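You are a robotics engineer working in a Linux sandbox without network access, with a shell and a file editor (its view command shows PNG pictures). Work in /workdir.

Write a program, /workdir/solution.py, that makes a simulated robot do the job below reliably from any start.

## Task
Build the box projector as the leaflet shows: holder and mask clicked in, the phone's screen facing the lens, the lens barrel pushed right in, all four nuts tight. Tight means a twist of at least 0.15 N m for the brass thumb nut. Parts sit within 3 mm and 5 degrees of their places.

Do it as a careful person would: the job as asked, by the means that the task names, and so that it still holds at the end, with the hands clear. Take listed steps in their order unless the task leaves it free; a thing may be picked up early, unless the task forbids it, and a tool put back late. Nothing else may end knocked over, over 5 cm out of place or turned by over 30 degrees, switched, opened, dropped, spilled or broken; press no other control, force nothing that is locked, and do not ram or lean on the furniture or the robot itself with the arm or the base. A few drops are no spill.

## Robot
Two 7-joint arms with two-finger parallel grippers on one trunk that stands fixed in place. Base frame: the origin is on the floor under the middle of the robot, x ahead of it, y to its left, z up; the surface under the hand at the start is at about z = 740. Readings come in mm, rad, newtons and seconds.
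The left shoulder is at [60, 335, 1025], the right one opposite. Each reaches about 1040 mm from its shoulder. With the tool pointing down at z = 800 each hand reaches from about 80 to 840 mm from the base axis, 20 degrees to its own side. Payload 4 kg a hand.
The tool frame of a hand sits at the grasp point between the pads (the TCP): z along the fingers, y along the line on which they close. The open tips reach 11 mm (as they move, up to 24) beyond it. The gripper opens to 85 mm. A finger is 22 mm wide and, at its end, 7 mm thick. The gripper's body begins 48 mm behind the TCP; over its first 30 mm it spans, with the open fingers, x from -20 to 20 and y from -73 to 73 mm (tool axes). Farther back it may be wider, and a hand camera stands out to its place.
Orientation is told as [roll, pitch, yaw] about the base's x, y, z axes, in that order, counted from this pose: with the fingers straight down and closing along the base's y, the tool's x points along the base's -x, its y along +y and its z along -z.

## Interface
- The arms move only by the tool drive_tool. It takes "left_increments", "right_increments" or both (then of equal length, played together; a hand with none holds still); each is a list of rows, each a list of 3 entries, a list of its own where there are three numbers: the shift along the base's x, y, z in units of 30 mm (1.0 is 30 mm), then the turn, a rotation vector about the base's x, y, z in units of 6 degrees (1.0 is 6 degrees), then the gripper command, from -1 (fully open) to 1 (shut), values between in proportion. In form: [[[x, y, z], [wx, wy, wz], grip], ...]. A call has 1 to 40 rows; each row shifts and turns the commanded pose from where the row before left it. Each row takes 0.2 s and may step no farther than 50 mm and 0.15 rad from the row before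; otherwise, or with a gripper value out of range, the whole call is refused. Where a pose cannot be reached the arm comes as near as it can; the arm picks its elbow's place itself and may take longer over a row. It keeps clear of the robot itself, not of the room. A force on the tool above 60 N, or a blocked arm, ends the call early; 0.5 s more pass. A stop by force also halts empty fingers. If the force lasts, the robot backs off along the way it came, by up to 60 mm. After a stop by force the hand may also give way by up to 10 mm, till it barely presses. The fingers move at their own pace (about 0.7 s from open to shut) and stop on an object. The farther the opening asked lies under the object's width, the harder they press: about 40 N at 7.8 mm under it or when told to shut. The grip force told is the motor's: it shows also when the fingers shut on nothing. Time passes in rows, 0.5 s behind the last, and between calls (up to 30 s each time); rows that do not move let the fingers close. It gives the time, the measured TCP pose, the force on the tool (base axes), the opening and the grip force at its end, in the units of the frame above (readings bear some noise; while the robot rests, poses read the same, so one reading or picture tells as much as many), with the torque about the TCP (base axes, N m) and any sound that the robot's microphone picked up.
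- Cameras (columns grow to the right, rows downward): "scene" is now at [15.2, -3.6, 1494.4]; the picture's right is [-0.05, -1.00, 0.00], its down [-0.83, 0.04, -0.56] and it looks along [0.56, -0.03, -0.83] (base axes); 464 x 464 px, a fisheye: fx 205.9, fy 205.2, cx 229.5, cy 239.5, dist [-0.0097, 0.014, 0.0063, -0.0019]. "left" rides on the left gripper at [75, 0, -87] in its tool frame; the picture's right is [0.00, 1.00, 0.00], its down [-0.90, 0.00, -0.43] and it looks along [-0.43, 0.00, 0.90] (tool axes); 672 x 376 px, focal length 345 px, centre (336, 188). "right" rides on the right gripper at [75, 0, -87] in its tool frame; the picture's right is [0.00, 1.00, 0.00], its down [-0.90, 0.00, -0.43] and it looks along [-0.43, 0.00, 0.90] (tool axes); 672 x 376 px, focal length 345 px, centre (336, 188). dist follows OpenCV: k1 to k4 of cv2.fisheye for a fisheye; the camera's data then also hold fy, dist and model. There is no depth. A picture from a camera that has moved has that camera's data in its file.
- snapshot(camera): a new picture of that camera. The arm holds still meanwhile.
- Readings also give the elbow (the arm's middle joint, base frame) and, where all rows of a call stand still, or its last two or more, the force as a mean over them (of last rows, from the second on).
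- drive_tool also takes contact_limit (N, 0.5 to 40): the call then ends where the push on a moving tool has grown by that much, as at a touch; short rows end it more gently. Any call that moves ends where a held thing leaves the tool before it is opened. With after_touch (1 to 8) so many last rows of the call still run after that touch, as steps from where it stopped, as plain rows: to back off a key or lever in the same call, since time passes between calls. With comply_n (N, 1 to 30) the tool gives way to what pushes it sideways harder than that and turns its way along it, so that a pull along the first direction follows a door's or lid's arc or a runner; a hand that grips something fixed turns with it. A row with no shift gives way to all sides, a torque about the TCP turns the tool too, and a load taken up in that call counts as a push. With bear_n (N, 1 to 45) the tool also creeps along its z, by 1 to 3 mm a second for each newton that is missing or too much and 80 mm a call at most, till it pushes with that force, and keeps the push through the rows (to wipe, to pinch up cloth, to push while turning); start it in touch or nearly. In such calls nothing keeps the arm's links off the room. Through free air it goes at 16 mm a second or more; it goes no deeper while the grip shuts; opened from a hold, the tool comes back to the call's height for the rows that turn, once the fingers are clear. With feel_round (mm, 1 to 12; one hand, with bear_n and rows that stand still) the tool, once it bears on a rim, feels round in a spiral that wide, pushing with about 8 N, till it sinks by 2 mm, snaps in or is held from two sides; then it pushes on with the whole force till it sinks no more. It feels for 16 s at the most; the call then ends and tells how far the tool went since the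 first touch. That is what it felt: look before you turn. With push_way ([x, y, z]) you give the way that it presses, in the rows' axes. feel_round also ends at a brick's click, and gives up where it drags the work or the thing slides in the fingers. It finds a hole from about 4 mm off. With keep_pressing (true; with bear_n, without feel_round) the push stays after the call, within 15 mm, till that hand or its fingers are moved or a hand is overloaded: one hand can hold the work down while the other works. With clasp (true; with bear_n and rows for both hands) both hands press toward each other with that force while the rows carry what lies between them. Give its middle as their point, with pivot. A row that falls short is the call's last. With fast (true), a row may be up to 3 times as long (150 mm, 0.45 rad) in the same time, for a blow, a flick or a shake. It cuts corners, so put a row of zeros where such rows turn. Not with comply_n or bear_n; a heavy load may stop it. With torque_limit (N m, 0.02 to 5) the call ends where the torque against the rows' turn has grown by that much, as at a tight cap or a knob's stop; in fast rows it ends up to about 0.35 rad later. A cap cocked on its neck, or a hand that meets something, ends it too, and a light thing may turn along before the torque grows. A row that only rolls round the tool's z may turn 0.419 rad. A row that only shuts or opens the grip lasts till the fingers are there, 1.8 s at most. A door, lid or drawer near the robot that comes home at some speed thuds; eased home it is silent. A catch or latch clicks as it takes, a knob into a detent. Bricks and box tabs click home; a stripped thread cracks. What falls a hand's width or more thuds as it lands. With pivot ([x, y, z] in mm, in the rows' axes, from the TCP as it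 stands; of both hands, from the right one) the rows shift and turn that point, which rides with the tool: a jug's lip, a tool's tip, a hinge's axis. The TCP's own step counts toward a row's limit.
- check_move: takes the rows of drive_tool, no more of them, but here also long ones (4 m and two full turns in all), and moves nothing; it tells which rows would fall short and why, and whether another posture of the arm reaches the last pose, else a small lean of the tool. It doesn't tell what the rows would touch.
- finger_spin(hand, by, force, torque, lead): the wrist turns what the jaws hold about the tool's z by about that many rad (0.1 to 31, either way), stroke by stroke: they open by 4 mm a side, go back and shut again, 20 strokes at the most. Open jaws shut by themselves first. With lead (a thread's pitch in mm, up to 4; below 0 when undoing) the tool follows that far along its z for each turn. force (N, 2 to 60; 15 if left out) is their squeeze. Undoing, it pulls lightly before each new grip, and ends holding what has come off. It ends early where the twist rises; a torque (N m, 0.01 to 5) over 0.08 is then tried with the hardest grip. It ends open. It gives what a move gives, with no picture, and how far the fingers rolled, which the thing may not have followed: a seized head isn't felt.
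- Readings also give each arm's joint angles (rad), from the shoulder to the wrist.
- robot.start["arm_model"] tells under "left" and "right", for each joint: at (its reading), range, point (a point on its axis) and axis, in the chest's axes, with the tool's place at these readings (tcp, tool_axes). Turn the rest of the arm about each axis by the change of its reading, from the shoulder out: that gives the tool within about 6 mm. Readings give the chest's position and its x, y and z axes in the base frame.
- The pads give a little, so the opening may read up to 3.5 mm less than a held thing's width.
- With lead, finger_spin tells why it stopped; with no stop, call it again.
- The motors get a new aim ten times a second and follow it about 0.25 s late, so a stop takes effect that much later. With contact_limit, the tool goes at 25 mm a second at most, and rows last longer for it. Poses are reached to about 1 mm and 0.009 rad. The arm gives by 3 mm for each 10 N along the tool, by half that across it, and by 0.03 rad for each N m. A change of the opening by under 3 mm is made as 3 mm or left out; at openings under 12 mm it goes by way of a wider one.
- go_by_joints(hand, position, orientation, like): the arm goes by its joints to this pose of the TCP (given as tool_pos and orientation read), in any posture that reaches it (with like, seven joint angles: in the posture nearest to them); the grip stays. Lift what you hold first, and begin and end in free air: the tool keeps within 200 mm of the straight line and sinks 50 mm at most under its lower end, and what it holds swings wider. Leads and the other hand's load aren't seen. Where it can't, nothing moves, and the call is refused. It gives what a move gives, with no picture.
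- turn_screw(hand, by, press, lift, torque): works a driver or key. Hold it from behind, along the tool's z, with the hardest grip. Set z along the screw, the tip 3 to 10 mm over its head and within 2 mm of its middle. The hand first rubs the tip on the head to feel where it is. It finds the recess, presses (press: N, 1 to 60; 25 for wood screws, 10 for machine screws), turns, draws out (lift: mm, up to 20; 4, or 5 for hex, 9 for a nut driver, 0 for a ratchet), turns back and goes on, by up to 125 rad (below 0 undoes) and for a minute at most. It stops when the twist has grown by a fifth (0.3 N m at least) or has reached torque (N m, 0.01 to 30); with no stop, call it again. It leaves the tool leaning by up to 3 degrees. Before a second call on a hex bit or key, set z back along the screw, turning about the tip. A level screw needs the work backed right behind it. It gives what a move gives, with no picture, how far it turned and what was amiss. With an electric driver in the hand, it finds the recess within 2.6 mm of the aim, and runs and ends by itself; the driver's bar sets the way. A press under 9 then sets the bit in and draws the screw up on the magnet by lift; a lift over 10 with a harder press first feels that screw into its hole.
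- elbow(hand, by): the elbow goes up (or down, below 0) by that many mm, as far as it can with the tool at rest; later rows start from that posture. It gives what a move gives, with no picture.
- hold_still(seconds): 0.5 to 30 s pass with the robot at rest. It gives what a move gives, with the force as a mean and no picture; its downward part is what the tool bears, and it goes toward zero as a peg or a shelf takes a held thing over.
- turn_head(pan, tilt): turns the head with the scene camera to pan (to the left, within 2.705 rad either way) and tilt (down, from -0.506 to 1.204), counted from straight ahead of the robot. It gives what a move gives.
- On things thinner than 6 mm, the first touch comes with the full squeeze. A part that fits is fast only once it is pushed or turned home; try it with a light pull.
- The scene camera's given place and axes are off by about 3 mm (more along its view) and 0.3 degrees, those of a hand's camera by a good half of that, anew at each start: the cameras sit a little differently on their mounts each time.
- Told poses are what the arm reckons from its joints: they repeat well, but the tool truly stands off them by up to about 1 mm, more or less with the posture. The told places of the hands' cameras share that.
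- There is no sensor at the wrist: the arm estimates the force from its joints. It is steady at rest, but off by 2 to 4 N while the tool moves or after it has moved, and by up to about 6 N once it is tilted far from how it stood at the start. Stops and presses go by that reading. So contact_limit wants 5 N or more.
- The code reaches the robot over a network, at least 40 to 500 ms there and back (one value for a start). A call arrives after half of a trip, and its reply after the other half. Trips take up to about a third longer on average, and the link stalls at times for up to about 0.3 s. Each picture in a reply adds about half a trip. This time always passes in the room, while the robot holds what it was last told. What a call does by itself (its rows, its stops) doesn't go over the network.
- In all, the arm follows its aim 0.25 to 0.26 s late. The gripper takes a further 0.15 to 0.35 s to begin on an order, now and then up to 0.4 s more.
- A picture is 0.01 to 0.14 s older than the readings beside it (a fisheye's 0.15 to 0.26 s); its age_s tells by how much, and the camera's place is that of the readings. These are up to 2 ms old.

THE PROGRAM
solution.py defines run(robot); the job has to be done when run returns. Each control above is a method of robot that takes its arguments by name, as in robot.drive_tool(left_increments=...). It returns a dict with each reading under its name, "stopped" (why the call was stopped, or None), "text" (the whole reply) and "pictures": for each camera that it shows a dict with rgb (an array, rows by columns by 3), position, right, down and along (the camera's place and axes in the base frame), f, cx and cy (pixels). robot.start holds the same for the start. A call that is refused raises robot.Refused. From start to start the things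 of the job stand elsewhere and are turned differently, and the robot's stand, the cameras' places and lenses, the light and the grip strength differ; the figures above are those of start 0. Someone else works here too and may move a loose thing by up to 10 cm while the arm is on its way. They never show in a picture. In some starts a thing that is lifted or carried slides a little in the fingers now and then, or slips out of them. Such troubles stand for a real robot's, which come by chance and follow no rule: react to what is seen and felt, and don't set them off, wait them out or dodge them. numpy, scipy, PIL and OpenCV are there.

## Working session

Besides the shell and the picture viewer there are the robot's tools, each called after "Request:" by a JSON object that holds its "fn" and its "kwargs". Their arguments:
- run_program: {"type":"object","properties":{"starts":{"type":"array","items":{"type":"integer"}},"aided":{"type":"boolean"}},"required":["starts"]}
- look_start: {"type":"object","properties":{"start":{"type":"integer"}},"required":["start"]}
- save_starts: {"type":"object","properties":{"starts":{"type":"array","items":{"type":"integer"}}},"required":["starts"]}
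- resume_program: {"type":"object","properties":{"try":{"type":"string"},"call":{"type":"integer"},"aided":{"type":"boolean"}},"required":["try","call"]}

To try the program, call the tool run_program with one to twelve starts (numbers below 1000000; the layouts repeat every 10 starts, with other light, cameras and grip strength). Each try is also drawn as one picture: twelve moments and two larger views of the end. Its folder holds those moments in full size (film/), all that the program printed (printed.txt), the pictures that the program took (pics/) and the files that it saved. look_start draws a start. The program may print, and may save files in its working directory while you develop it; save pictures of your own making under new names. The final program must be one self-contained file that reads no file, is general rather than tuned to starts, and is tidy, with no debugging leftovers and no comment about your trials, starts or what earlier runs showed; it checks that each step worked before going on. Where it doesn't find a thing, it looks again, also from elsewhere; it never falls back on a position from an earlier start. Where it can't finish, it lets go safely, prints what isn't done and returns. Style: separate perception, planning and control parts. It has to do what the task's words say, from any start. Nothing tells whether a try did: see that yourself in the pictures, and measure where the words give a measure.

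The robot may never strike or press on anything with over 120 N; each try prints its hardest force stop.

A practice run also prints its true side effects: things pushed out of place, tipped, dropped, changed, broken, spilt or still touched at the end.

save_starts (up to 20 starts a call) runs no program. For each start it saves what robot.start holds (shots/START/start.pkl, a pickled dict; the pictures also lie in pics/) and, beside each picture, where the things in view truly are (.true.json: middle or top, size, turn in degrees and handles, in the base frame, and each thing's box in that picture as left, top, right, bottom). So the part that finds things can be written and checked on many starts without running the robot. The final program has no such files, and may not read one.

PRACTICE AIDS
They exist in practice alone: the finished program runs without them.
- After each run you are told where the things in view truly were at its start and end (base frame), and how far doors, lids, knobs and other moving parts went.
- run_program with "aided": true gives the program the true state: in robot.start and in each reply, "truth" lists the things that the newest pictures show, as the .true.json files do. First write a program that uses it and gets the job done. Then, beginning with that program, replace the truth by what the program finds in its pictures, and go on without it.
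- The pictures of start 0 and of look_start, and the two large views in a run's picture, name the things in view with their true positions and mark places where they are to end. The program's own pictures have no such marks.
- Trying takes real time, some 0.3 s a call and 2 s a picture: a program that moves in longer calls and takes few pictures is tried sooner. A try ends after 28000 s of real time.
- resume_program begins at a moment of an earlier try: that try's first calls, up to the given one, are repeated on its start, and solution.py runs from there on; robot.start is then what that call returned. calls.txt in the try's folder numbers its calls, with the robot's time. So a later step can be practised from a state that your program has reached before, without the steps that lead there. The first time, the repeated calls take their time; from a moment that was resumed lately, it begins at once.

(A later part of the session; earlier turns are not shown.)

```bash
cd /workdir/dev; cat s3_perception.py
```

```text
# ======================================================================================
# Perception
# ======================================================================================

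USUAL_WOOD = np.array([200.0, 172.0, 142.0])

# Tests on the logarithms of red over green, blue over green and brightness, each against the base plate's wood.
COLOURS = {
    "teal": lambda red, blue, light: (red < -0.35) & (blue < 0.45),
    "blue": lambda red, blue, light: blue > 0.55,
    "red": lambda red, blue, light: (red > 0.35) & (blue > -0.15),
    "brass": lambda red, blue, light: blue < -0.25,
    "brown": lambda red, blue, light: (red > np.where(light < -1.1, -0.03, 0.05)) & (red < 0.35) & (blue > -0.2),
    "grey": lambda red, blue, light: (np.abs(red + 0.15) < 0.12) & (blue < 0.5),
    "pale": lambda red, blue, light: (np.abs(red + 0.15) < 0.12) & (light > -1.1),
    "dark": lambda red, blue, light: (red < 0) & (light < -1.1),
}


class View:
    """A picture of a hand's camera. tool: where the hand was; mount: where the camera sits on it."""

    def __init__(self, picture, tool, mount, opening, wood=USUAL_WOOD):
        self.rgb = np.asarray(picture["rgb"], np.uint8)
        self.focal = picture["f"]
        self.centre = np.array([picture["cx"], picture["cy"]]) - 0.5
        self.size = np.array(self.rgb.shape[1::-1])
        self.tool, self.mount, self.opening, self.wood = tool, mount, opening, wood
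        self.blocked = []
        self.smooth = cv2.GaussianBlur(np.sqrt(self.rgb.astype(np.float32) * 255 + 400), (0, 0), 0.7)

    @property
    def camera(self):
        return self.tool @ self.mount

    @property
    def eye(self):
        return self.camera[:3, 3]

    def colours(self):
        logs = np.log((cv2.GaussianBlur(self.rgb.astype(np.float32), (0, 0), 0.8) + 3) / (self.wood + 3))
        tones = logs[..., 0] - logs[..., 1], logs[..., 2] - logs[..., 1], logs.mean(2)
        return {name: test(*tones) for name, test in COLOURS.items()}

    def edge_maps(self):
        """For twelve directions: how clearly an edge runs across that direction, at each pixel."""
        slopes = [cv2.Sobel(self.smooth, cv2.CV_32F, *order, scale=1 / 8) for order in ((1, 0), (0, 1))]
        xx, xy, yy = ((slopes[i] * slopes[j]).sum(2) for i, j in ((0, 0), (0, 1), (1, 1)))
        maps = []
        for angle in np.arange(12) * np.pi / 12:
            cos, sin = math.cos(angle), math.sin(angle)
            across = np.maximum(xx * cos ** 2 + 2 * xy * cos * sin + yy * sin ** 2, 0)
            clear = np.sqrt(across) - 1.5 * np.sqrt(np.maximum(xx + yy - across, 0))
            maps.append(cv2.dilate(np.clip(28 * clear - 28, 0, 255).astype(np.uint8), np.ones((3, 3), np.uint8)))
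        return np.array([cv2.GaussianBlur(m, (0, 0), 0.8) for m in maps])

    def project(self, points, camera=None):
        local = apply(inverse(self.camera if camera is None else camera), points)
        return self.centre + self.focal * local[..., :2] / np.maximum(local[..., 2:], 1.0)

    def rays(self, pixels):
        flat = (np.asarray(pixels, float) - self.centre) / self.focal
        return np.concatenate([flat, np.ones_like(flat[..., :1])], -1) @ self.camera[:3, :3].T

    def on_level(self, pixels, height):
        rays = self.rays(pixels)
        return self.eye + rays * (height - self.eye[2]) / np.minimum(rays[..., 2:], -0.05)

    def inside(self, pixels, border=4):
        return ((pixels > border) & (pixels < self.size - 1 - border)).all(-1)

    def shows(self, points, screens=()):
        seen = self.inside(self.project(points))
        for solid in (Solid(finger_boxes(round(self.opening)), self.tool), *self.blocked, *screens):
            if seen.any():
                seen[seen] = ~solid.hides(points[seen], self.eye, -1.0)
        return seen

    def at(self, image, points):
        pixels = np.clip(np.round(self.project(points)).astype(int), 0, self.size - 1)
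        return image[pixels[..., 1], pixels[..., 0]]

    def sample(self, image, pixels):
        pixels = pixels.astype(np.float32)
        return cv2.remap(image, pixels[..., 0], pixels[..., 1], cv2.INTER_CUBIC, borderMode=cv2.BORDER_REPLICATE)


def camera_axes(picture):
    return Rotation.from_matrix(np.column_stack([picture["right"], picture["down"], picture["along"]])).as_matrix()


def visible_edges(shape, pose, view, screens=()):
    """The shape's edge points in the view: in its own frame, in the picture, and their normals there."""
    edges = shape.edges_from(apply(inverse(pose), view.eye))
    points = apply(pose, edges[:, :3])
    seen = view.shows(points, screens)
    seen[seen] = ~Solid(shape.boxes, pose).hides(points[seen], view.eye)
    edges, points = edges[seen], points[seen]
    pixels = view.project(points)
    along = view.project(points + edges[:, 3:6] @ pose[:3, :3].T) - pixels
    return edges, pixels, unit(along)[:, ::-1] * (1, -1)


def find_edges(view, pixels, normals, polarity, span):
    """How far along its normal the best edge lies from each pixel, and how strong it is."""
    steps = np.arange(-span - 1, span + 1.01, 0.5)
    line = pixels[:, None] + steps[:, None] * normals[:, None]
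    beside = normals[:, None, ::-1] * (1, -1)
    profile = sum(view.sample(view.smooth, line + k * beside) for k in (-1, 0, 1)) / 3
    slope = profile[:, 2:] - profile[:, :-2]
    steps = steps[1:-1]
    strength = np.linalg.norm(slope, axis=2)
    peak = (strength[:, 1:-1] >= strength[:, :-2]) & (strength[:, 1:-1] > strength[:, 2:])
    peak &= slope[:, 1:-1].sum(2) * polarity[:, None] >= 0
    merit = peak * np.sqrt(strength[:, 1:-1]) * np.exp(-0.5 * (steps[1:-1] / span) ** 2)
    best = merit.argmax(1) + 1
    rows = np.arange(len(pixels))
    left, top, right = (strength[rows, best + k] for k in (-1, 0, 1))
    fine = np.clip((left - right) / np.minimum(2 * (left - 2 * top + right), -1e-6), -0.5, 0.5)
    return steps[best] + 0.5 * fine, top * (merit.max(1) > 0)


@dataclass
class Match:
    """Edge points of a model and the lines in a picture that they should lie on."""
    view: View
    points: np.ndarray
    targets: np.ndarray
    normals: np.ndarray
    weights: np.ndarray

    def errors(self, pose, camera=None):
        return ((self.view.project(apply(pose, self.points), camera) - self.targets) * self.normals).sum(1)


def match_edges(shape, pose, view, span, screens=()):
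    edges, pixels, normals = visible_edges(shape, pose, view, screens)
    if len(edges) == 0:
        return Match(view, edges[:, :3], pixels, normals, np.zeros(0))
    offset, strength = find_edges(view, pixels, normals, edges[:, 6], span)
    weights = np.clip((strength - 3.0) / 8.0, 0, 1)
    return Match(view, edges[:, :3], pixels + offset[:, None] * normals, normals, weights)


def solve(errors, weights, spread, start, scale, worth_at_most=60):
    """Robust least squares with a zero-mean prior. Returns the values and their covariance."""
    values = start.copy()
    base = errors(values)
    jacobian = np.column_stack([(errors(values + 0.01 * e) - base) / 0.01 for e in np.eye(len(values))])
    prior = np.diag(1 / np.asarray(spread, float) ** 2)
    worth = weights / (0.3 ** 2 * max(1.0, weights.sum() / worth_at_most))
    for _ in range(5):
        now = base + jacobian @ (values - start)
        weighted = jacobian.T * (worth / (1 + (now / scale) ** 2) ** 2)
        normal = weighted @ jacobian + prior
        values = values - np.linalg.solve(normal, weighted @ now + prior @ values)
    return values, np.linalg.inv(normal)


@dataclass
class Fit:
    pose: np.ndarray
    quality: float
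    count: int
    doubt: np.ndarray


def refine(shape, pose, views, spread, screens=(), axes=np.eye(3), spans=(5, 4, 3, 2, 2), start=None):
    """Fits the shape's edges to the pictures. spread: how far it may shift and turn along the axes."""
    change = np.zeros(6)
    if start is not None:
        change = (difference(start, pose).reshape(2, 3) @ axes).ravel()
    for span in spans:
        matches = [match_edges(shape, nudged(pose, change, axes), view, span, screens) for view in views]
        weights = np.concatenate([m.weights for m in matches])
        if weights.sum() < 6:
            return Fit(pose, 0.0, len(weights), np.asarray(spread, float))

        def errors(values):
            moved = nudged(pose, values, axes)
            return np.concatenate([m.errors(moved) for m in matches])

        change, covariance = solve(errors, weights, spread, change, 0.5 * span)
    quality = float(np.mean(weights * (np.abs(errors(change)) < 0.9)))
    return Fit(nudged(pose, change, axes), quality, len(weights), np.sqrt(np.diag(covariance)))


def calibrate(views):
    """From views of the base plate: the camera's true mount, and the plate's pose in the views' frame."""
    fits = [refine(BASE, np.eye(4), [view], (6, 6, 6, 0.3, 0.3, 1), spans=(9, 6, 4, 3, 2, 2)) for view in views]
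    matches = [match_edges(BASE, fit.pose, view, 2) for fit, view in zip(fits, views) if fit.quality > 0.5]
    if len(matches) < 3:
        raise Trouble("the base plate is not seen well enough")
    mount = views[0].mount

    def errors(values):
        camera, plate = mount @ nudged(np.eye(4), values[:6]), nudged(np.eye(4), values[6:12])
        return np.concatenate([m.errors(shifted(plate, shift), m.view.tool @ camera)
                               for m, shift in zip(matches, values[12:].reshape(-1, 3))])

    spread = np.r_[1.5, 1.5, 2, 0.2, 0.2, 0.2, 9, 9, 9, 0.03, 0.03, 2, np.full(3 * len(matches), 0.35)]
    weights = np.concatenate([m.weights for m in matches])
    values = np.zeros(len(spread))
    for scale in (20, 3, 1):
        values, _ = solve(errors, weights, spread, values, scale, 400)
    return mount @ nudged(np.eye(4), values[:6]), nudged(np.eye(4), values[6:12])


def search(shape, poses, views, ways, reach, screens=(), step=1.0, count=3):
    """Slides each pose along two ways, and returns those that fit the edges best, the best first."""
    steps = [np.arange(-(r // step), r // step + 1) * step for r in np.broadcast_to(reach, 2)]
    scores = np.zeros((len(poses), *map(len, steps)), np.float32)
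    sketch = np.vstack([apply(pose, shape.edges[::12, :3]) for pose in poses[::1 + len(poses) // 8]])
    views = [view for view in views if view.shows(sketch).any()]
    nearby = [[solid for solid in screens if solid.hides(sketch, view.eye, -3.0).any()] for view in views]
    for score, pose in zip(scores, poses):
        total = 10
        for view, solids in zip(views, nearby):
            edges, pixels, normals = visible_edges(shape, pose, view, solids)
            thin = slice(None, None, 1 + len(edges) // 250)
            points, pixels, normals = apply(pose, edges[thin, :3]), pixels[thin], normals[thin]
            moves = [((view.project(points + way) - pixels)[:, None] * s[:, None]).astype(np.float32) for way, s in zip(ways, steps)]
            places = (pixels.astype(np.float32) + 0.5)[:, None, None] + moves[0][:, :, None] + moves[1][:, None]
            places = np.clip(places.astype(int), 0, view.size - 1)
            bins = np.round(np.arctan2(normals[:, 1], normals[:, 0]) * 12 / np.pi).astype(int) % 12
            score += view.edge_maps[bins[:, None, None], places[..., 1], places[..., 0]].sum(0)
            total += len(points)
        score /= 255 * total
    peaks = np.argwhere(scores == ndimage.maximum_filter(scores, (3, 5, 5)))
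    peaks = peaks[np.argsort(-scores[tuple(peaks.T)])[:count]]
    return [shifted(poses[k], steps[0][i] * ways[0] + steps[1][j] * ways[1]) for k, i, j in peaks]


def locate(shape, pose, views, spread, screens=(), axes=np.eye(3), reach=12.0, swing=(0,)):
    """Finds a shape near its pose: first shifted along the first two axes and swung about the third, then finely."""
    poses = [turned(pose, turn(axes[:, 2], angle)) for angle in swing]
    starts = [pose, *search(shape, poses, views, axes.T[:2], reach, screens)]
    fits = [refine(shape, start, views, spread, screens, axes, (3, 3, 2, 2)) for start in starts]
    return max(fits, key=lambda fit: fit.quality - 0.002 * sum(apart(fit.pose, pose)))


def colour_share(shape, pose, views, screens=()):
    """How much of the shape's painted surface that is in view has the right colour."""
    right = total = 0.0
    for view, (colour, patches) in itertools.product(views, shape.paint.items()):
        points = apply(pose, patches[:, :3])
        facing = (patches[:, 3:] @ pose[:3, :3].T * unit(view.eye - points)).sum(1)
        points, facing = points[facing > 0.1], facing[facing > 0.1]
        facing = facing * (view.shows(points, screens) & ~Solid(shape.boxes, pose).hides(points, view.eye))
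        right += facing @ view.at(view.colours[colour], points)
        total += facing.sum()
    return (right + 1) / (total + 2)


def wood_colour(views):
    """The colour of the bare base plate."""
    points = faces([box((-45, 0), 110, (-1, 0))])[:, :3]
    return np.median(np.vstack([view.at(view.rgb, points[view.shows(points)]) for view in views]), axis=0)


def find_base(view, height):
    """The pose of the base plate, whose top is at about that height, or None. It is known by its red arrow."""
    _, _, stats, centres = cv2.connectedComponentsWithStats(view.colours["red"].astype(np.uint8))
    best = Fit(None, 0.45, 0, None)
    for pixels, centre in zip(stats[1:, cv2.CC_STAT_AREA], centres[1:]):
        arrow = view.on_level(centre, height)
        if 150 < pixels * (np.linalg.norm(arrow - view.eye) / view.focal) ** 2 < 800:
            poses = [pose_of(arrow, turn(Z, yaw)) @ pose_of((-60, 0, 0)) for yaw in range(0, 360, 2)]
            for start in search(BASE, poses, [view], (X, Y), 6, step=1.5):
                fit = refine(BASE, start, [view], (8, 8, 8, 0.3, 0.3, 2), spans=(7, 5, 3, 2, 2))
                if fit.quality > best.quality and fit.count > 150:
                    best = fit
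    return best.pose


@functools.cache
def ways_to_lie(kind):
    """The stable attitudes of a part, each with the turn about the vertical after which it looks the same."""
    ways = []
    for axes in (np.eye(3), turn(X, 180), turn(X, 90), turn(X, -90), turn(Y, 90), turn(Y, -90)):
        size = np.ptp(kind.shape.corners @ axes.T, axis=0)
        known = any(np.allclose(symmetry @ axes[2], other[2]) for symmetry in kind.symmetries for other, _ in ways)
        if not known and size[2] < 4.5 * size[:2].min():
            same = [angle for angle in (15, 30, 90, 180) if any(np.allclose(turn(Z, angle) @ axes, axes @ s) for s in kind.symmetries)]
            ways.append((axes, min(same, default=360)))
    return ways


def likely_spots(kind, views, screens, lift, area, reach):
    """Places, this high over the table, the board or the base plate, at which the pictures show the part's colour."""
    grid = np.mgrid[area[0, 0]:area[1, 0]:6, area[0, 1]:area[1, 1]:6, 0:1].reshape(3, -1).T
    grid[:, 2] = floor_at(grid) + lift
    found, seen = np.zeros((2, len(grid)))
    for view in views:
        mask = functools.reduce(np.logical_or, (view.colours[colour] for colour in kind.shape.paint))
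        shown = view.shows(grid, screens)
        found += shown * view.at(cv2.blur(mask.astype(np.float32), (9, 9)), grid)
        seen += shown
    score = found / (seen + 0.3)
    spots = []
    while score.max() > 0.4:
        spots.append(grid[score.argmax()])
        score[(np.abs(grid - spots[-1]) <= (reach, reach, 1)).all(1)] = 0
    return spots


def judged(kind, fit, views, screens):
    """The fit with its quality lowered where the colours are wrong or little of the part is seen."""
    share = colour_share(kind.shape, fit.pose, views, screens)
    return dataclasses.replace(fit, quality=fit.quality * min(share / 0.7, 1) * min(fit.count / 50, 1))


def settle(kind, pose, views, screens, loose=False):
    """Fits a part that lies near the pose. It is taken to keep its height and lean unless the pictures speak against it."""
    if kind.racked(pose):
        return judged(kind, refine(kind.shape, pose, views, (2, 0.1, 0.1, 0.05, 0.7, 0.7), screens, pose[:3, :3]), views, screens)
    fits = [refine(kind.shape, pose, views, spread, screens, spans=(4, 3, 2, 2))
            for spread in ((3, 3, 0.5, 0.3, 0.3, 5), (3, 3, 3, 6, 6, 5))]
    if loose:
        leaned = [turned(fits[0].pose, turn(turn(Z, side) @ X, lean)) for lean in (15, 30) for side in range(0, 360, 45)]
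        fits += [refine(kind.shape, start, views, (3, 3, 3, 6, 6, 5), screens) for start in leaned]
    fits = [judged(kind, fit, views, screens) for fit in fits]
    return max(fits, key=lambda fit: fit.quality + 0.08 * (fit is fits[0]))


def yaw_step(kind, axes):
    """The turn about the vertical that moves the part's outline by a few millimetres."""
    return min(math.degrees(3.5 / np.linalg.norm((kind.shape.corners @ axes.T)[:, :2], axis=1).max()), 15)


def find_again(kind, pose, views, screens):
    """The best fit of a part that may lie a little off its known pose."""
    fits = [settle(kind, pose, views, screens)]
    if fits[0].quality < 0.75 and not kind.racked(pose):
        poses = [turned(pose, turn(Z, k * yaw_step(kind, pose[:3, :3]))) for k in range(-3, 4)]
        fits += [settle(kind, start, views, screens) for start in search(kind.shape, poses, views, (X, Y), 12, screens)]
        fits.append(settle(kind, max(fits, key=lambda fit: fit.quality).pose, views, screens, loose=True))
    return max(fits, key=lambda fit: fit.quality)


def find_in_hand(kind, pose, tool, views, screens):
    """The fit of a held part, which may have slid and swung between the pads."""
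    axes, fits = tool[:3, [2, 0, 1]], []
    step = min(math.degrees(3.0 / np.linalg.norm(kind.shape.corners, axis=1).max()), 8)
    for reach, swing in ((8, 4), (24, 40)):
        angles = np.arange(-math.ceil(swing / step), math.ceil(swing / step) + 1) * step
        fits.append(locate(kind.shape, pose, views, (3, 3, 0.6, 0.5, 0.5, 3), screens, axes, reach, angles))
        if fits[-1].quality > 0.66:
            break
    return max(fits, key=lambda fit: fit.quality + 0.05 * (fit is fits[0]))


def detect(kind, wanted, views, screens, area, leans=(0,)):
    """The poses of up to so many parts of a kind that lie in the area, leaning by about one of the angles."""
    shape = kind.shape
    fits, found = [], []

    def accept(least):
        for fit in sorted(fits, key=lambda fit: -fit.quality):
            solid = Solid(shape.boxes, fit.pose)
            if fit.quality > least and len(found) < wanted and all(solid.gap(other, np.eye(4)[None]) > -3 for other in found):
                note("detected", kind.name, fit.pose[:3, 3], fit.pose[2, :3], "q %.2f" % fit.quality, fit.count)  #DEV
                found.append(solid)

    for lean, (rest, period) in itertools.product(leans, ways_to_lie(kind)):
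        for side in range(0, period, 90) if lean else (0,):
            axes = turn(turn(Z, side) @ X, lean) @ rest
            yaws = np.arange(0, 360 if lean else period, yaw_step(kind, axes))
            lift = -(shape.corners @ axes.T)[:, 2].min()
            for spot in likely_spots(kind, views, [*screens, *found], lift, area, 18) if len(found) < wanted else ():
                poses = [pose_of(spot, turn(Z, yaw) @ axes) for yaw in yaws]
                starts = search(shape, poses, views, (X, Y), 18, [*screens, *found], 1.5, 2)
                fits += [settle(kind, start, views, [*screens, *found]) for start in starts]
            accept(0.58)
    accept(0.45)
    return [solid.pose for solid in found]
```

```bash
cd /workdir/dev; cat s4_planning.py s5_control.py
```

```text
# ======================================================================================
# Planning (in the frame of the base plate)
# ======================================================================================

SAFE_HEIGHT = 114.0
LEAST_GAP = 1.2


class Kinematics:
    """An arm's joints. frame: the pose of the base plate as this arm reckons it; partner: the other hand, waiting."""

    EASY = np.array([-0.4, 0.55, -1.0, 1.45, 0.45, 1.45, 0.0])
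    ELBOWS = (-1.0, -0.6, -1.4, -0.2, 0.3)
    WRIST = 309.6
    LONGEST = 733.0

    def __init__(self, model, chest, tool):
        self.frame = np.eye(4)
        self.partner = []
        self.zero, self.limits, self.tool = np.array(model["at"]), np.array(model["range"]), tool
        self.points = apply(chest, model["point"])
        self.axes = unit(np.array(model["axis"]) @ chest[:3, :3].T)
        self.twists = np.zeros((7, 4, 4))
        self.twists[:, :3, :3] = np.cross(np.eye(3), self.axes[:, None])
        self.twists[:, :3, 3] = np.cross(self.points, self.axes)

    @property
    def shoulder(self):
        return apply(inverse(self.frame), self.points[1])

    def links(self, angles):
        change = (angles - self.zero)[..., None, None]
        turns = np.eye(4) + np.sin(change) * self.twists + (1 - np.cos(change)) * (self.twists @ self.twists)
        return np.stack(list(itertools.accumulate(turns.swapaxes(0, 1), np.matmul, initial=np.tile(inverse(self.frame), (len(angles), 1, 1)))), 1)

    def forward(self, angles):
        return self.links(np.atleast_2d(angles))[:, -1] @ self.tool

    def solve(self, poses, seeds):
        """Joint angles for the poses, with the third joint as in the seeds; NaN where there are none."""
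        angles = seeds.copy()
        marks = np.array([[0, 0, 0, 1], [0, 0, -self.WRIST, 1]]).T
        wanted, free = (poses @ marks)[:, :3].swapaxes(1, 2), [0, 1, 3, 4, 5]
        for _ in range(30):
            links = self.links(angles)
            now = (links[:, -1] @ self.tool @ marks)[:, :3].swapaxes(1, 2)
            error = (wanted - now).reshape(-1, 6, 1)
            if np.abs(error).max() < 0.05:
                break
            axes = (links[:, :7, :3, :3] @ self.axes[..., None])[:, free][..., 0]
            points = ((links[:, :7, :3, :3] @ self.points[..., None])[..., 0] + links[:, :7, :3, 3])[:, free]
            slopes = np.cross(axes[:, :, None], now[:, None] - points[:, :, None]).reshape(-1, 5, 6)
            step = np.linalg.solve(slopes @ slopes.swapaxes(1, 2) + 60 * np.eye(5), slopes @ error)[..., 0]
            angles[:, free] += step / np.maximum(np.abs(step).max(1, keepdims=True) / 0.4, 1)
            angles[:, 3] = np.maximum(angles[:, 3], 0.05)
        rest = (self.forward(angles).swapaxes(1, 2) @ poses)[:, :2, 0]
        angles[:, 6] += np.arctan2(rest[:, 1], rest[:, 0]) * np.sign(self.axes[6] @ self.tool[:3, 2])
        angles = (angles + np.pi) % (2 * np.pi) - np.pi
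        angles[np.abs(error).max((1, 2)) > 0.5] = np.nan
        return angles

    def strain(self, angles):
        """How awkward each posture is; infinite at a joint's end."""
        room = np.minimum(angles - self.limits[:, 0], self.limits[:, 1] - angles)
        strain = (np.maximum(0.4 - room, 0) ** 2).sum(-1) / 0.15 ** 2 + 0.15 * ((angles - self.EASY) ** 2).sum(-1)
        return np.where(room.min(-1) > 0.08, strain, np.inf)

    def posture(self, poses):
        """The strain and the joint angles of the easiest way to pass through all the poses without a flip."""
        seeds = np.tile(self.EASY, (len(self.ELBOWS), len(poses), 1))
        seeds[..., 2] = np.array(self.ELBOWS)[:, None]
        angles = self.solve(np.tile(poses, (len(seeds), 1, 1)), seeds.reshape(-1, 7)).reshape(seeds.shape)
        strain = np.where(np.ptp(angles, axis=1).max(1) < 1.6, self.strain(angles).max(1), np.inf)
        return strain.min(), angles[strain.argmin()]

    def span(self, poses):
        """From the shoulder to the wrist."""
        return np.linalg.norm(poses[..., :3, 3] - self.WRIST * poses[..., :3, 2] - self.shoulder, axis=-1)

    def rough_cost(self, poses, tilt_limit):
        """A quick judgement of tool poses: upright, camera on top and well within reach is best."""
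        tilt = np.degrees(np.arccos(np.clip(-poses[..., 2, 2], -1, 1)))
        span = self.span(poses)
        cost = (tilt / 25) ** 2 + 2 * np.maximum(-poses[..., 2, 0], 0) + (np.maximum(span - 660, 0) / 35) ** 2
        return np.where((tilt <= tilt_limit) & (span < self.LONGEST) & (span > 290), cost, np.inf)


@dataclass(eq=False)
class Grasp:
    """hold: the tool's pose in the part's frame."""
    hold: np.ndarray
    width: float
    cost: float


@functools.cache
def grasps_of(kind):
    grasps = []
    for grip in kind.grips:
        closing = np.eye(3)[grip.axis]
        first = -Z if grip.axis != 2 else X
        for sign, angle, bite in itertools.product((1, -1), np.arange(0, 360, 7.5), grip.bites):
            fingers = turn(closing, angle) @ first
            axes = np.column_stack([np.cross(sign * closing, fingers), sign * closing, fingers])
            hold = pose_of(grip.point + fingers * (bite - tip_reach(grip.width)), axes)
            if hand_solid(round(grip.width) + 4).gap(Solid(kind.shape.boxes, np.eye(4)), hold[None]) > 1.5:
                grasps.append(Grasp(hold, grip.width, grip.cost + 0.3 * (max(grip.bites) - bite)))
    return grasps


@functools.cache
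def hand_solid(opening):
    return Solid(hand_boxes(opening), np.eye(4))


def crowding(solids, poses, obstacles, least=LEAST_GAP):
    """The cost of carrying solids through tool poses close to the obstacles; infinite if they would touch."""
    cost = 0.0
    for obstacle in obstacles:
        gap = min(solid.gap(obstacle, poses, 9.0) for solid in solids)
        if gap < least:
            return np.inf
        cost += ((9.0 - gap) / 4) ** 2
    return cost


def way_out(arm, tool, steps, hand, load, obstacles):
    """The cost and poses of a way to free air. It begins with one of the steps, on which the load may rub."""
    inward = unit((arm.shoulder - tool[:3, 3]) * (1, 1, 0))
    for rank, step in enumerate(steps):
        clear = shifted(tool, step)
        cost = rank + crowding([hand], along([tool, clear]), obstacles) if arm.span(clear) < arm.LONGEST else np.inf
        rise = max(SAFE_HEIGHT - min(solid.corners(clear)[:, 2].min() for solid in (hand, *load)), 0)
        for back in (0, 20, 50, 100) if cost < np.inf else ():
            top = shifted(clear, rise * Z + back * inward)
            if arm.span(top) < max(arm.span(clear), arm.LONGEST - 15):
                more = crowding([hand, *load], along([clear, top], 12), obstacles)
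                if more < np.inf:
                    return cost + 0.3 * more + back / 50, [tool, clear, top]
    return np.inf, []


def empty_way(arm, tool, opening, obstacles):
    fingers = tool[:3, 2]
    return way_out(arm, tool, (-70 * fingers, 45 * Z - 25 * fingers, 70 * Z, -35 * fingers), hand_solid(opening), [], obstacles)


@dataclass
class Station:
    """Where a hand takes or leaves a part, with its ways from there to free air, empty and laden."""
    cost: float
    pose: np.ndarray = None
    opening: float = 0.0
    empty: list = None
    laden: list = None


def station(arm, kind, grasp, pose, step, margins, obstacles):
    tool, obstacles = pose @ grasp.hold, [*obstacles, *arm.partner]
    shut = hand_solid(round(grasp.width))
    if crowding([shut], tool[None], obstacles) == np.inf:
        return Station(np.inf)
    best = Station(np.inf)
    for margin in margins:
        opening = min(round(grasp.width + margin), FULL_OPENING)
        cost, way = empty_way(arm, tool, opening, [*obstacles, Solid(kind.shape.boxes, pose)])
        if cost < best.cost:
            best = Station(cost, pose, opening, way)
    if best.cost < np.inf:
        cost, best.laden = way_out(arm, tool, [step], shut, [Solid(kind.shape.boxes, inverse(grasp.hold))], obstacles)
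        best.cost += cost
    if best.cost < np.inf:
        best.cost += arm.posture(np.array(best.empty + best.laden[1:]))[0]
    return best


@dataclass
class Carry:
    """One pick and place."""
    cost: float
    arm: Kinematics
    grasp: Grasp
    pick: Station
    place: Station
    seat: Seat


class Stations:
    """The poses in which a part could be taken or left, judged for each grasp only when asked for."""

    def __init__(self, arm, kind, poses, extra, step, tilt, margins, obstacles):
        self.judge = lambda g, k: station(arm, kind, grasps_of(kind)[g], poses[k], step, margins, obstacles)
        holds = np.array([grasp.hold for grasp in grasps_of(kind)])
        self.rough = arm.rough_cost(poses[None] @ holds[:, None], tilt) + extra

    def best(self, g, limit, tries=8):
        best = Station(np.inf)
        for k in np.argsort(self.rough[g])[:tries]:
            if self.rough[g, k] >= min(best.cost, limit):
                break
            found = self.judge(g, k)
            found.cost += self.rough[g, k]
            best = min(best, found, key=lambda s: s.cost)
        return best


def alike(kind, pose):
    return np.array([pose @ pose_of(axes=symmetry) for symmetry in kind.symmetries])


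def pick_stations(arm, kind, pose, obstacles):
    """At a cost, the closing jaws may lean a part toward the arm, which brings it within reach."""
    across = np.cross(Z, arm.shoulder - pose[:3, 3]) @ pose[:3, :3]
    hinge = pose[:3, np.abs(across).argmax()] * np.sign(across[np.abs(across).argmax()])
    if kind.racked(pose):
        foot = np.r_[pose[:2, 3], apply(pose, kind.shape.corners)[:, 2].min()]
        leaned = {0: pose, 3: turned(pose, turn(hinge, 2), foot)}
    else:
        leaned = {0: pose, 6: turned(pose, turn(hinge, 5)), 14: turned(pose, turn(hinge, 10))}
    poses = np.vstack([alike(kind, pose) for pose in leaned.values()])
    return Stations(arm, kind, poses, np.repeat(list(leaned), len(kind.symmetries)), 24 * Z, 75, (24, 16, 10), obstacles)


def place_stations(arm, seat, obstacles):
    poses = alike(seat.kind, seat.pose)
    return Stations(arm, seat.kind, poses, 0.0, (seat.depth + 14) * seat.way, seat.tilt, (16, 10), obstacles)


def best_carry(arms, pose, seat, obstacles, limit=60.0, good=1.5):
    """The cheapest way for one of the arms to bring a part from its pose to the seat, or None."""
    kind = seat.kind
    grasps = grasps_of(kind)
    own = np.array([grasp.cost for grasp in grasps])
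    options = []
    for arm in arms:
        picks, places = pick_stations(arm, kind, pose, obstacles), place_stations(arm, seat, obstacles)
        bounds = own + picks.rough.min(1) + places.rough.min(1)
        options += [(bounds[g], g, arm, picks, places) for g in np.nonzero(bounds < limit)[0]]
    best, left = None, 12
    for bound, g, arm, picks, places in sorted(options, key=lambda option: option[0]):
        if bound + good * (best is not None) >= limit or left == 0:
            break
        left -= best is not None
        pick = picks.best(g, limit - own[g] - places.rough[g].min())
        place = places.best(g, limit - own[g] - pick.cost)
        if own[g] + pick.cost + place.cost < limit:
            limit = own[g] + pick.cost + place.cost
            best = Carry(limit, arm, grasps[g], pick, place, seat)
    return best


def resting_seats(kind, rest, obstacles):
    """Free spots on the table in front of the base plate, where both arms reach."""
    lowest = (corners_of(kind.shape.boxes) @ rest.T)[:, 2].min()
    radius = np.linalg.norm(corners_of(kind.shape.boxes) @ rest.T * (1, 1, 0), axis=1).max()
    room = Solid([box(2 * radius + 70, 2 * radius + 70, (TABLE_TOP + 4, 100))], np.eye(4))
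    spots = [(x, -145 - radius - back, 0) for back in (0, 60) for x in (0, -90, 90, -180, 180)]
    spots = [spot for spot in spots if all(room.gap(o, pose_of(spot)[None]) > 0 for o in obstacles)]
    return [Seat(kind, pose_of((*spot[:2], TABLE_TOP - lowest), turn(Z, yaw) @ rest)) for spot in spots[:2] for yaw in (0, 90, 45, 135)]


def plan_carry(arms, pose, seat, obstacles, rests=None):
    """The first of the carries that lead to the seat: straight there, or by way of a new grasp on the table."""
    carry = best_carry(arms, pose, seat, obstacles)
    rests = seat.kind.rests if rests is None else rests
    for rank, rest in enumerate(rests) if carry is None else ():
        for stop in resting_seats(seat.kind, rest, obstacles):
            first = best_carry(arms, pose, stop, obstacles)
            if first is not None and plan_carry(arms, stop.pose, seat, obstacles, rests[:rank]) is not None:
                return first
    return carry


def joint_route(arm, start, end, solids, obstacles):
    """Postures to go through, from start to end, such that the solids on the tool keep clear."""
    def raised(angles, height):
        return arm.solve(shifted(arm.forward(angles)[0], height * Z)[None], angles[None])[0]

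    def passable(a, b):
        poses = arm.forward(np.linspace(a, b, 5 + int(np.abs(b - a).max() / 0.05)))
        places = poses[:, :3, 3]
        bow = np.linalg.norm(places - np.linspace(places[0], places[-1], len(places)), axis=1).max()
        return (bow < 160 and places[:, 2].min() > places[[0, -1], 2].min() - 35
                and crowding(solids, poses, obstacles, 8.9) < np.inf)

    middle = (start + end) / 2
    routes = itertools.chain([[]], ([raised(middle, h)] for h in (0, 50, 100, 160)),
                             ([raised(start + share * (end - start), h) for share in shares]
                              for shares in ((0.25, 0.75), (0, 0.5, 1)) for h in (50, 100, 160)))
    for stops in routes:
        stops = [start, *stops, end]
        if np.isfinite(stops).all() and all(passable(a, b) for a, b in zip(stops, stops[1:])):
            return stops[1:]
    raise Trouble("no free way for the arm")


def viewpoint(target, distance, heading, tilt):
    """The tool pose from which the camera looks at the target; it stands out from the hand toward the heading."""
    axes = tool_axes(heading + 180, tilt)
    return pose_of(target - axes @ (CAMERA_AT + distance * CAMERA_ALONG), axes)


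def heading_of(direction):
    return math.degrees(math.atan2(direction[1], direction[0]))


# ======================================================================================
# Control
# ======================================================================================

class Link:
    """The robot's calls and its latest readings."""

    def __init__(self, robot):
        self.robot = robot
        self.readings = robot.start
        self.clicks = 0

    def call(self, name, **arguments):
        try:
            reply = getattr(self.robot, name)(**arguments)
        except self.robot.Refused as refusal:
            raise Trouble(f"{name} was refused: {refusal}") from None
        if "left_tool_pos" in reply:
            self.readings = reply
        self.clicks += any("heard" in line and ("snap" in line or "click" in line) for line in reply["text"].splitlines())
        log_call(name, arguments, reply)  #DEV
        return reply


class Arm:
    """One arm, moved in the frame of the base plate."""

    def __init__(self, link, side):
        self.link, self.side = link, side
        start = link.readings
        chest = pose_of(start["chest position"], np.transpose(start["chest axes"]))
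        self.joints = Kinematics(start["arm_model"][side], chest, self.told)
        self.joints.side = side  #DEV
        self.mount = pose_of(CAMERA_AT, self.told[:3, :3].T @ camera_axes(start["pictures"][side]))
        self.told_mount = self.mount  #DEV
        self.wood = USUAL_WOOD
        self.at_rest = True
        self.take_stock()

    def take_stock(self):
        """Further moves count from where the hand and its fingers are."""
        self.aim = self.told
        self.grip = 1.0 if self.read("grasp_force") > 5 else 1 - 2 * min(self.opening / FULL_OPENING, 1)

    def read(self, name):
        return self.link.readings[f"{self.side}_{name}"]

    @property
    def told(self):
        return pose_of(self.read("tool_pos"), Rotation.from_euler("xyz", self.read("orientation")).as_matrix() @ TOOL_DOWN)

    @property
    def tool(self):
        return inverse(self.joints.frame) @ self.told

    @property
    def opening(self):
        return self.read("opening")

    @property
    def hand(self):
        return hand_solid(round(self.opening))

    def holds(self, width):
        return max(width - 4.5, width / 2) < self.opening < width + 3

    def look(self):
        if not self.at_rest:
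            self.wait()
        picture = self.link.call("snapshot", camera=self.side)["pictures"][self.side]
        view = View(picture, self.tool, self.mount, self.opening, self.wood)
        log_view(self, view)  #DEV
        return view

    def drive(self, poses, step=25.0, angle=5.0, rest=0, **options):
        """Goes through the poses on straight lines, then rests for some rows. False if it was stopped."""
        aims = list(along([self.aim, *(self.joints.frame @ pose for pose in poses)], step, angle))
        aims += aims[-1:] * rest
        changes = [difference(b, a) for a, b in zip(aims, aims[1:])]
        rows = [[(change[:3] / 30).tolist(), (change[3:] / 6).tolist(), float(self.grip)] for change in changes]
        self.at_rest = False
        for first in range(0, len(rows), 40):
            reply = self.link.call("drive_tool", **{f"{self.side}_increments": rows[first:first + 40]}, **options)
            if reply["stopped"] or "out of reach" in reply["text"]:
                self.aim = self.told
                return False
        self.aim = aims[-1]
        return True

    def move(self, *poses, step=25.0, rest=0):
        if not self.drive(poses, step, rest=rest) and apart(self.tool, poses[-1])[0] > 4:
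            raise Trouble("the arm did not get there")

    def feel(self, pose, limit=8.0, step=5.0):
        """Goes to the pose unless it meets something on the way. True if it got there."""
        return self.drive([pose], step, contact_limit=limit)

    def jaws(self, opening):
        self.grip = 1 - 2 * opening / FULL_OPENING
        self.drive([], rest=1)

    def spin(self, torque):
        """Screws on with the fingers. Returns how far they rolled, and whether the torque was reached."""
        self.at_rest = False
        reply = self.link.call("finger_spin", hand=self.side, by=31, force=15, torque=torque, lead=1.0)
        self.aim, self.grip = self.told, 1 - 2 * self.opening / FULL_OPENING
        rolled = re.search(r"fingers rolled: (-?[\d.]+)", reply["text"])
        return float(rolled[1]) if rolled else 0.0, "torque asked for" in str(reply["stopped"])

    def wait(self, seconds=0.9):
        self.link.call("hold_still", seconds=seconds)
        self.at_rest = True

    def go_by_joints(self, angles, pose=None):
        told = self.joints.frame @ (self.joints.forward(angles)[0] if pose is None else pose)
        orientation = Rotation.from_matrix(told[:3, :3] @ TOOL_DOWN).as_euler("xyz")
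        self.at_rest = False
        reply = self.link.call("go_by_joints", hand=self.side, position=told[:3, 3].tolist(),
                               orientation=orientation.tolist(), like=angles.tolist())
        self.aim = told
        if reply["stopped"] or apart(self.told, told)[0] > 4:
            self.aim = self.told
            raise Trouble(f"the arm was stopped on its way: {reply['stopped']}")

    def travel(self, poses, solids, obstacles):
        """Goes through free air to the first of the poses, in a posture that suits them all."""
        strain, angles = self.joints.posture(np.array(poses))
        if strain == np.inf:
            raise Trouble("out of reach")
        *stops, last = joint_route(self.joints, np.array(self.read("joint angles")), angles[0], solids, obstacles)
        for stop in stops:
            self.go_by_joints(stop)
        self.go_by_joints(last, poses[0])
```

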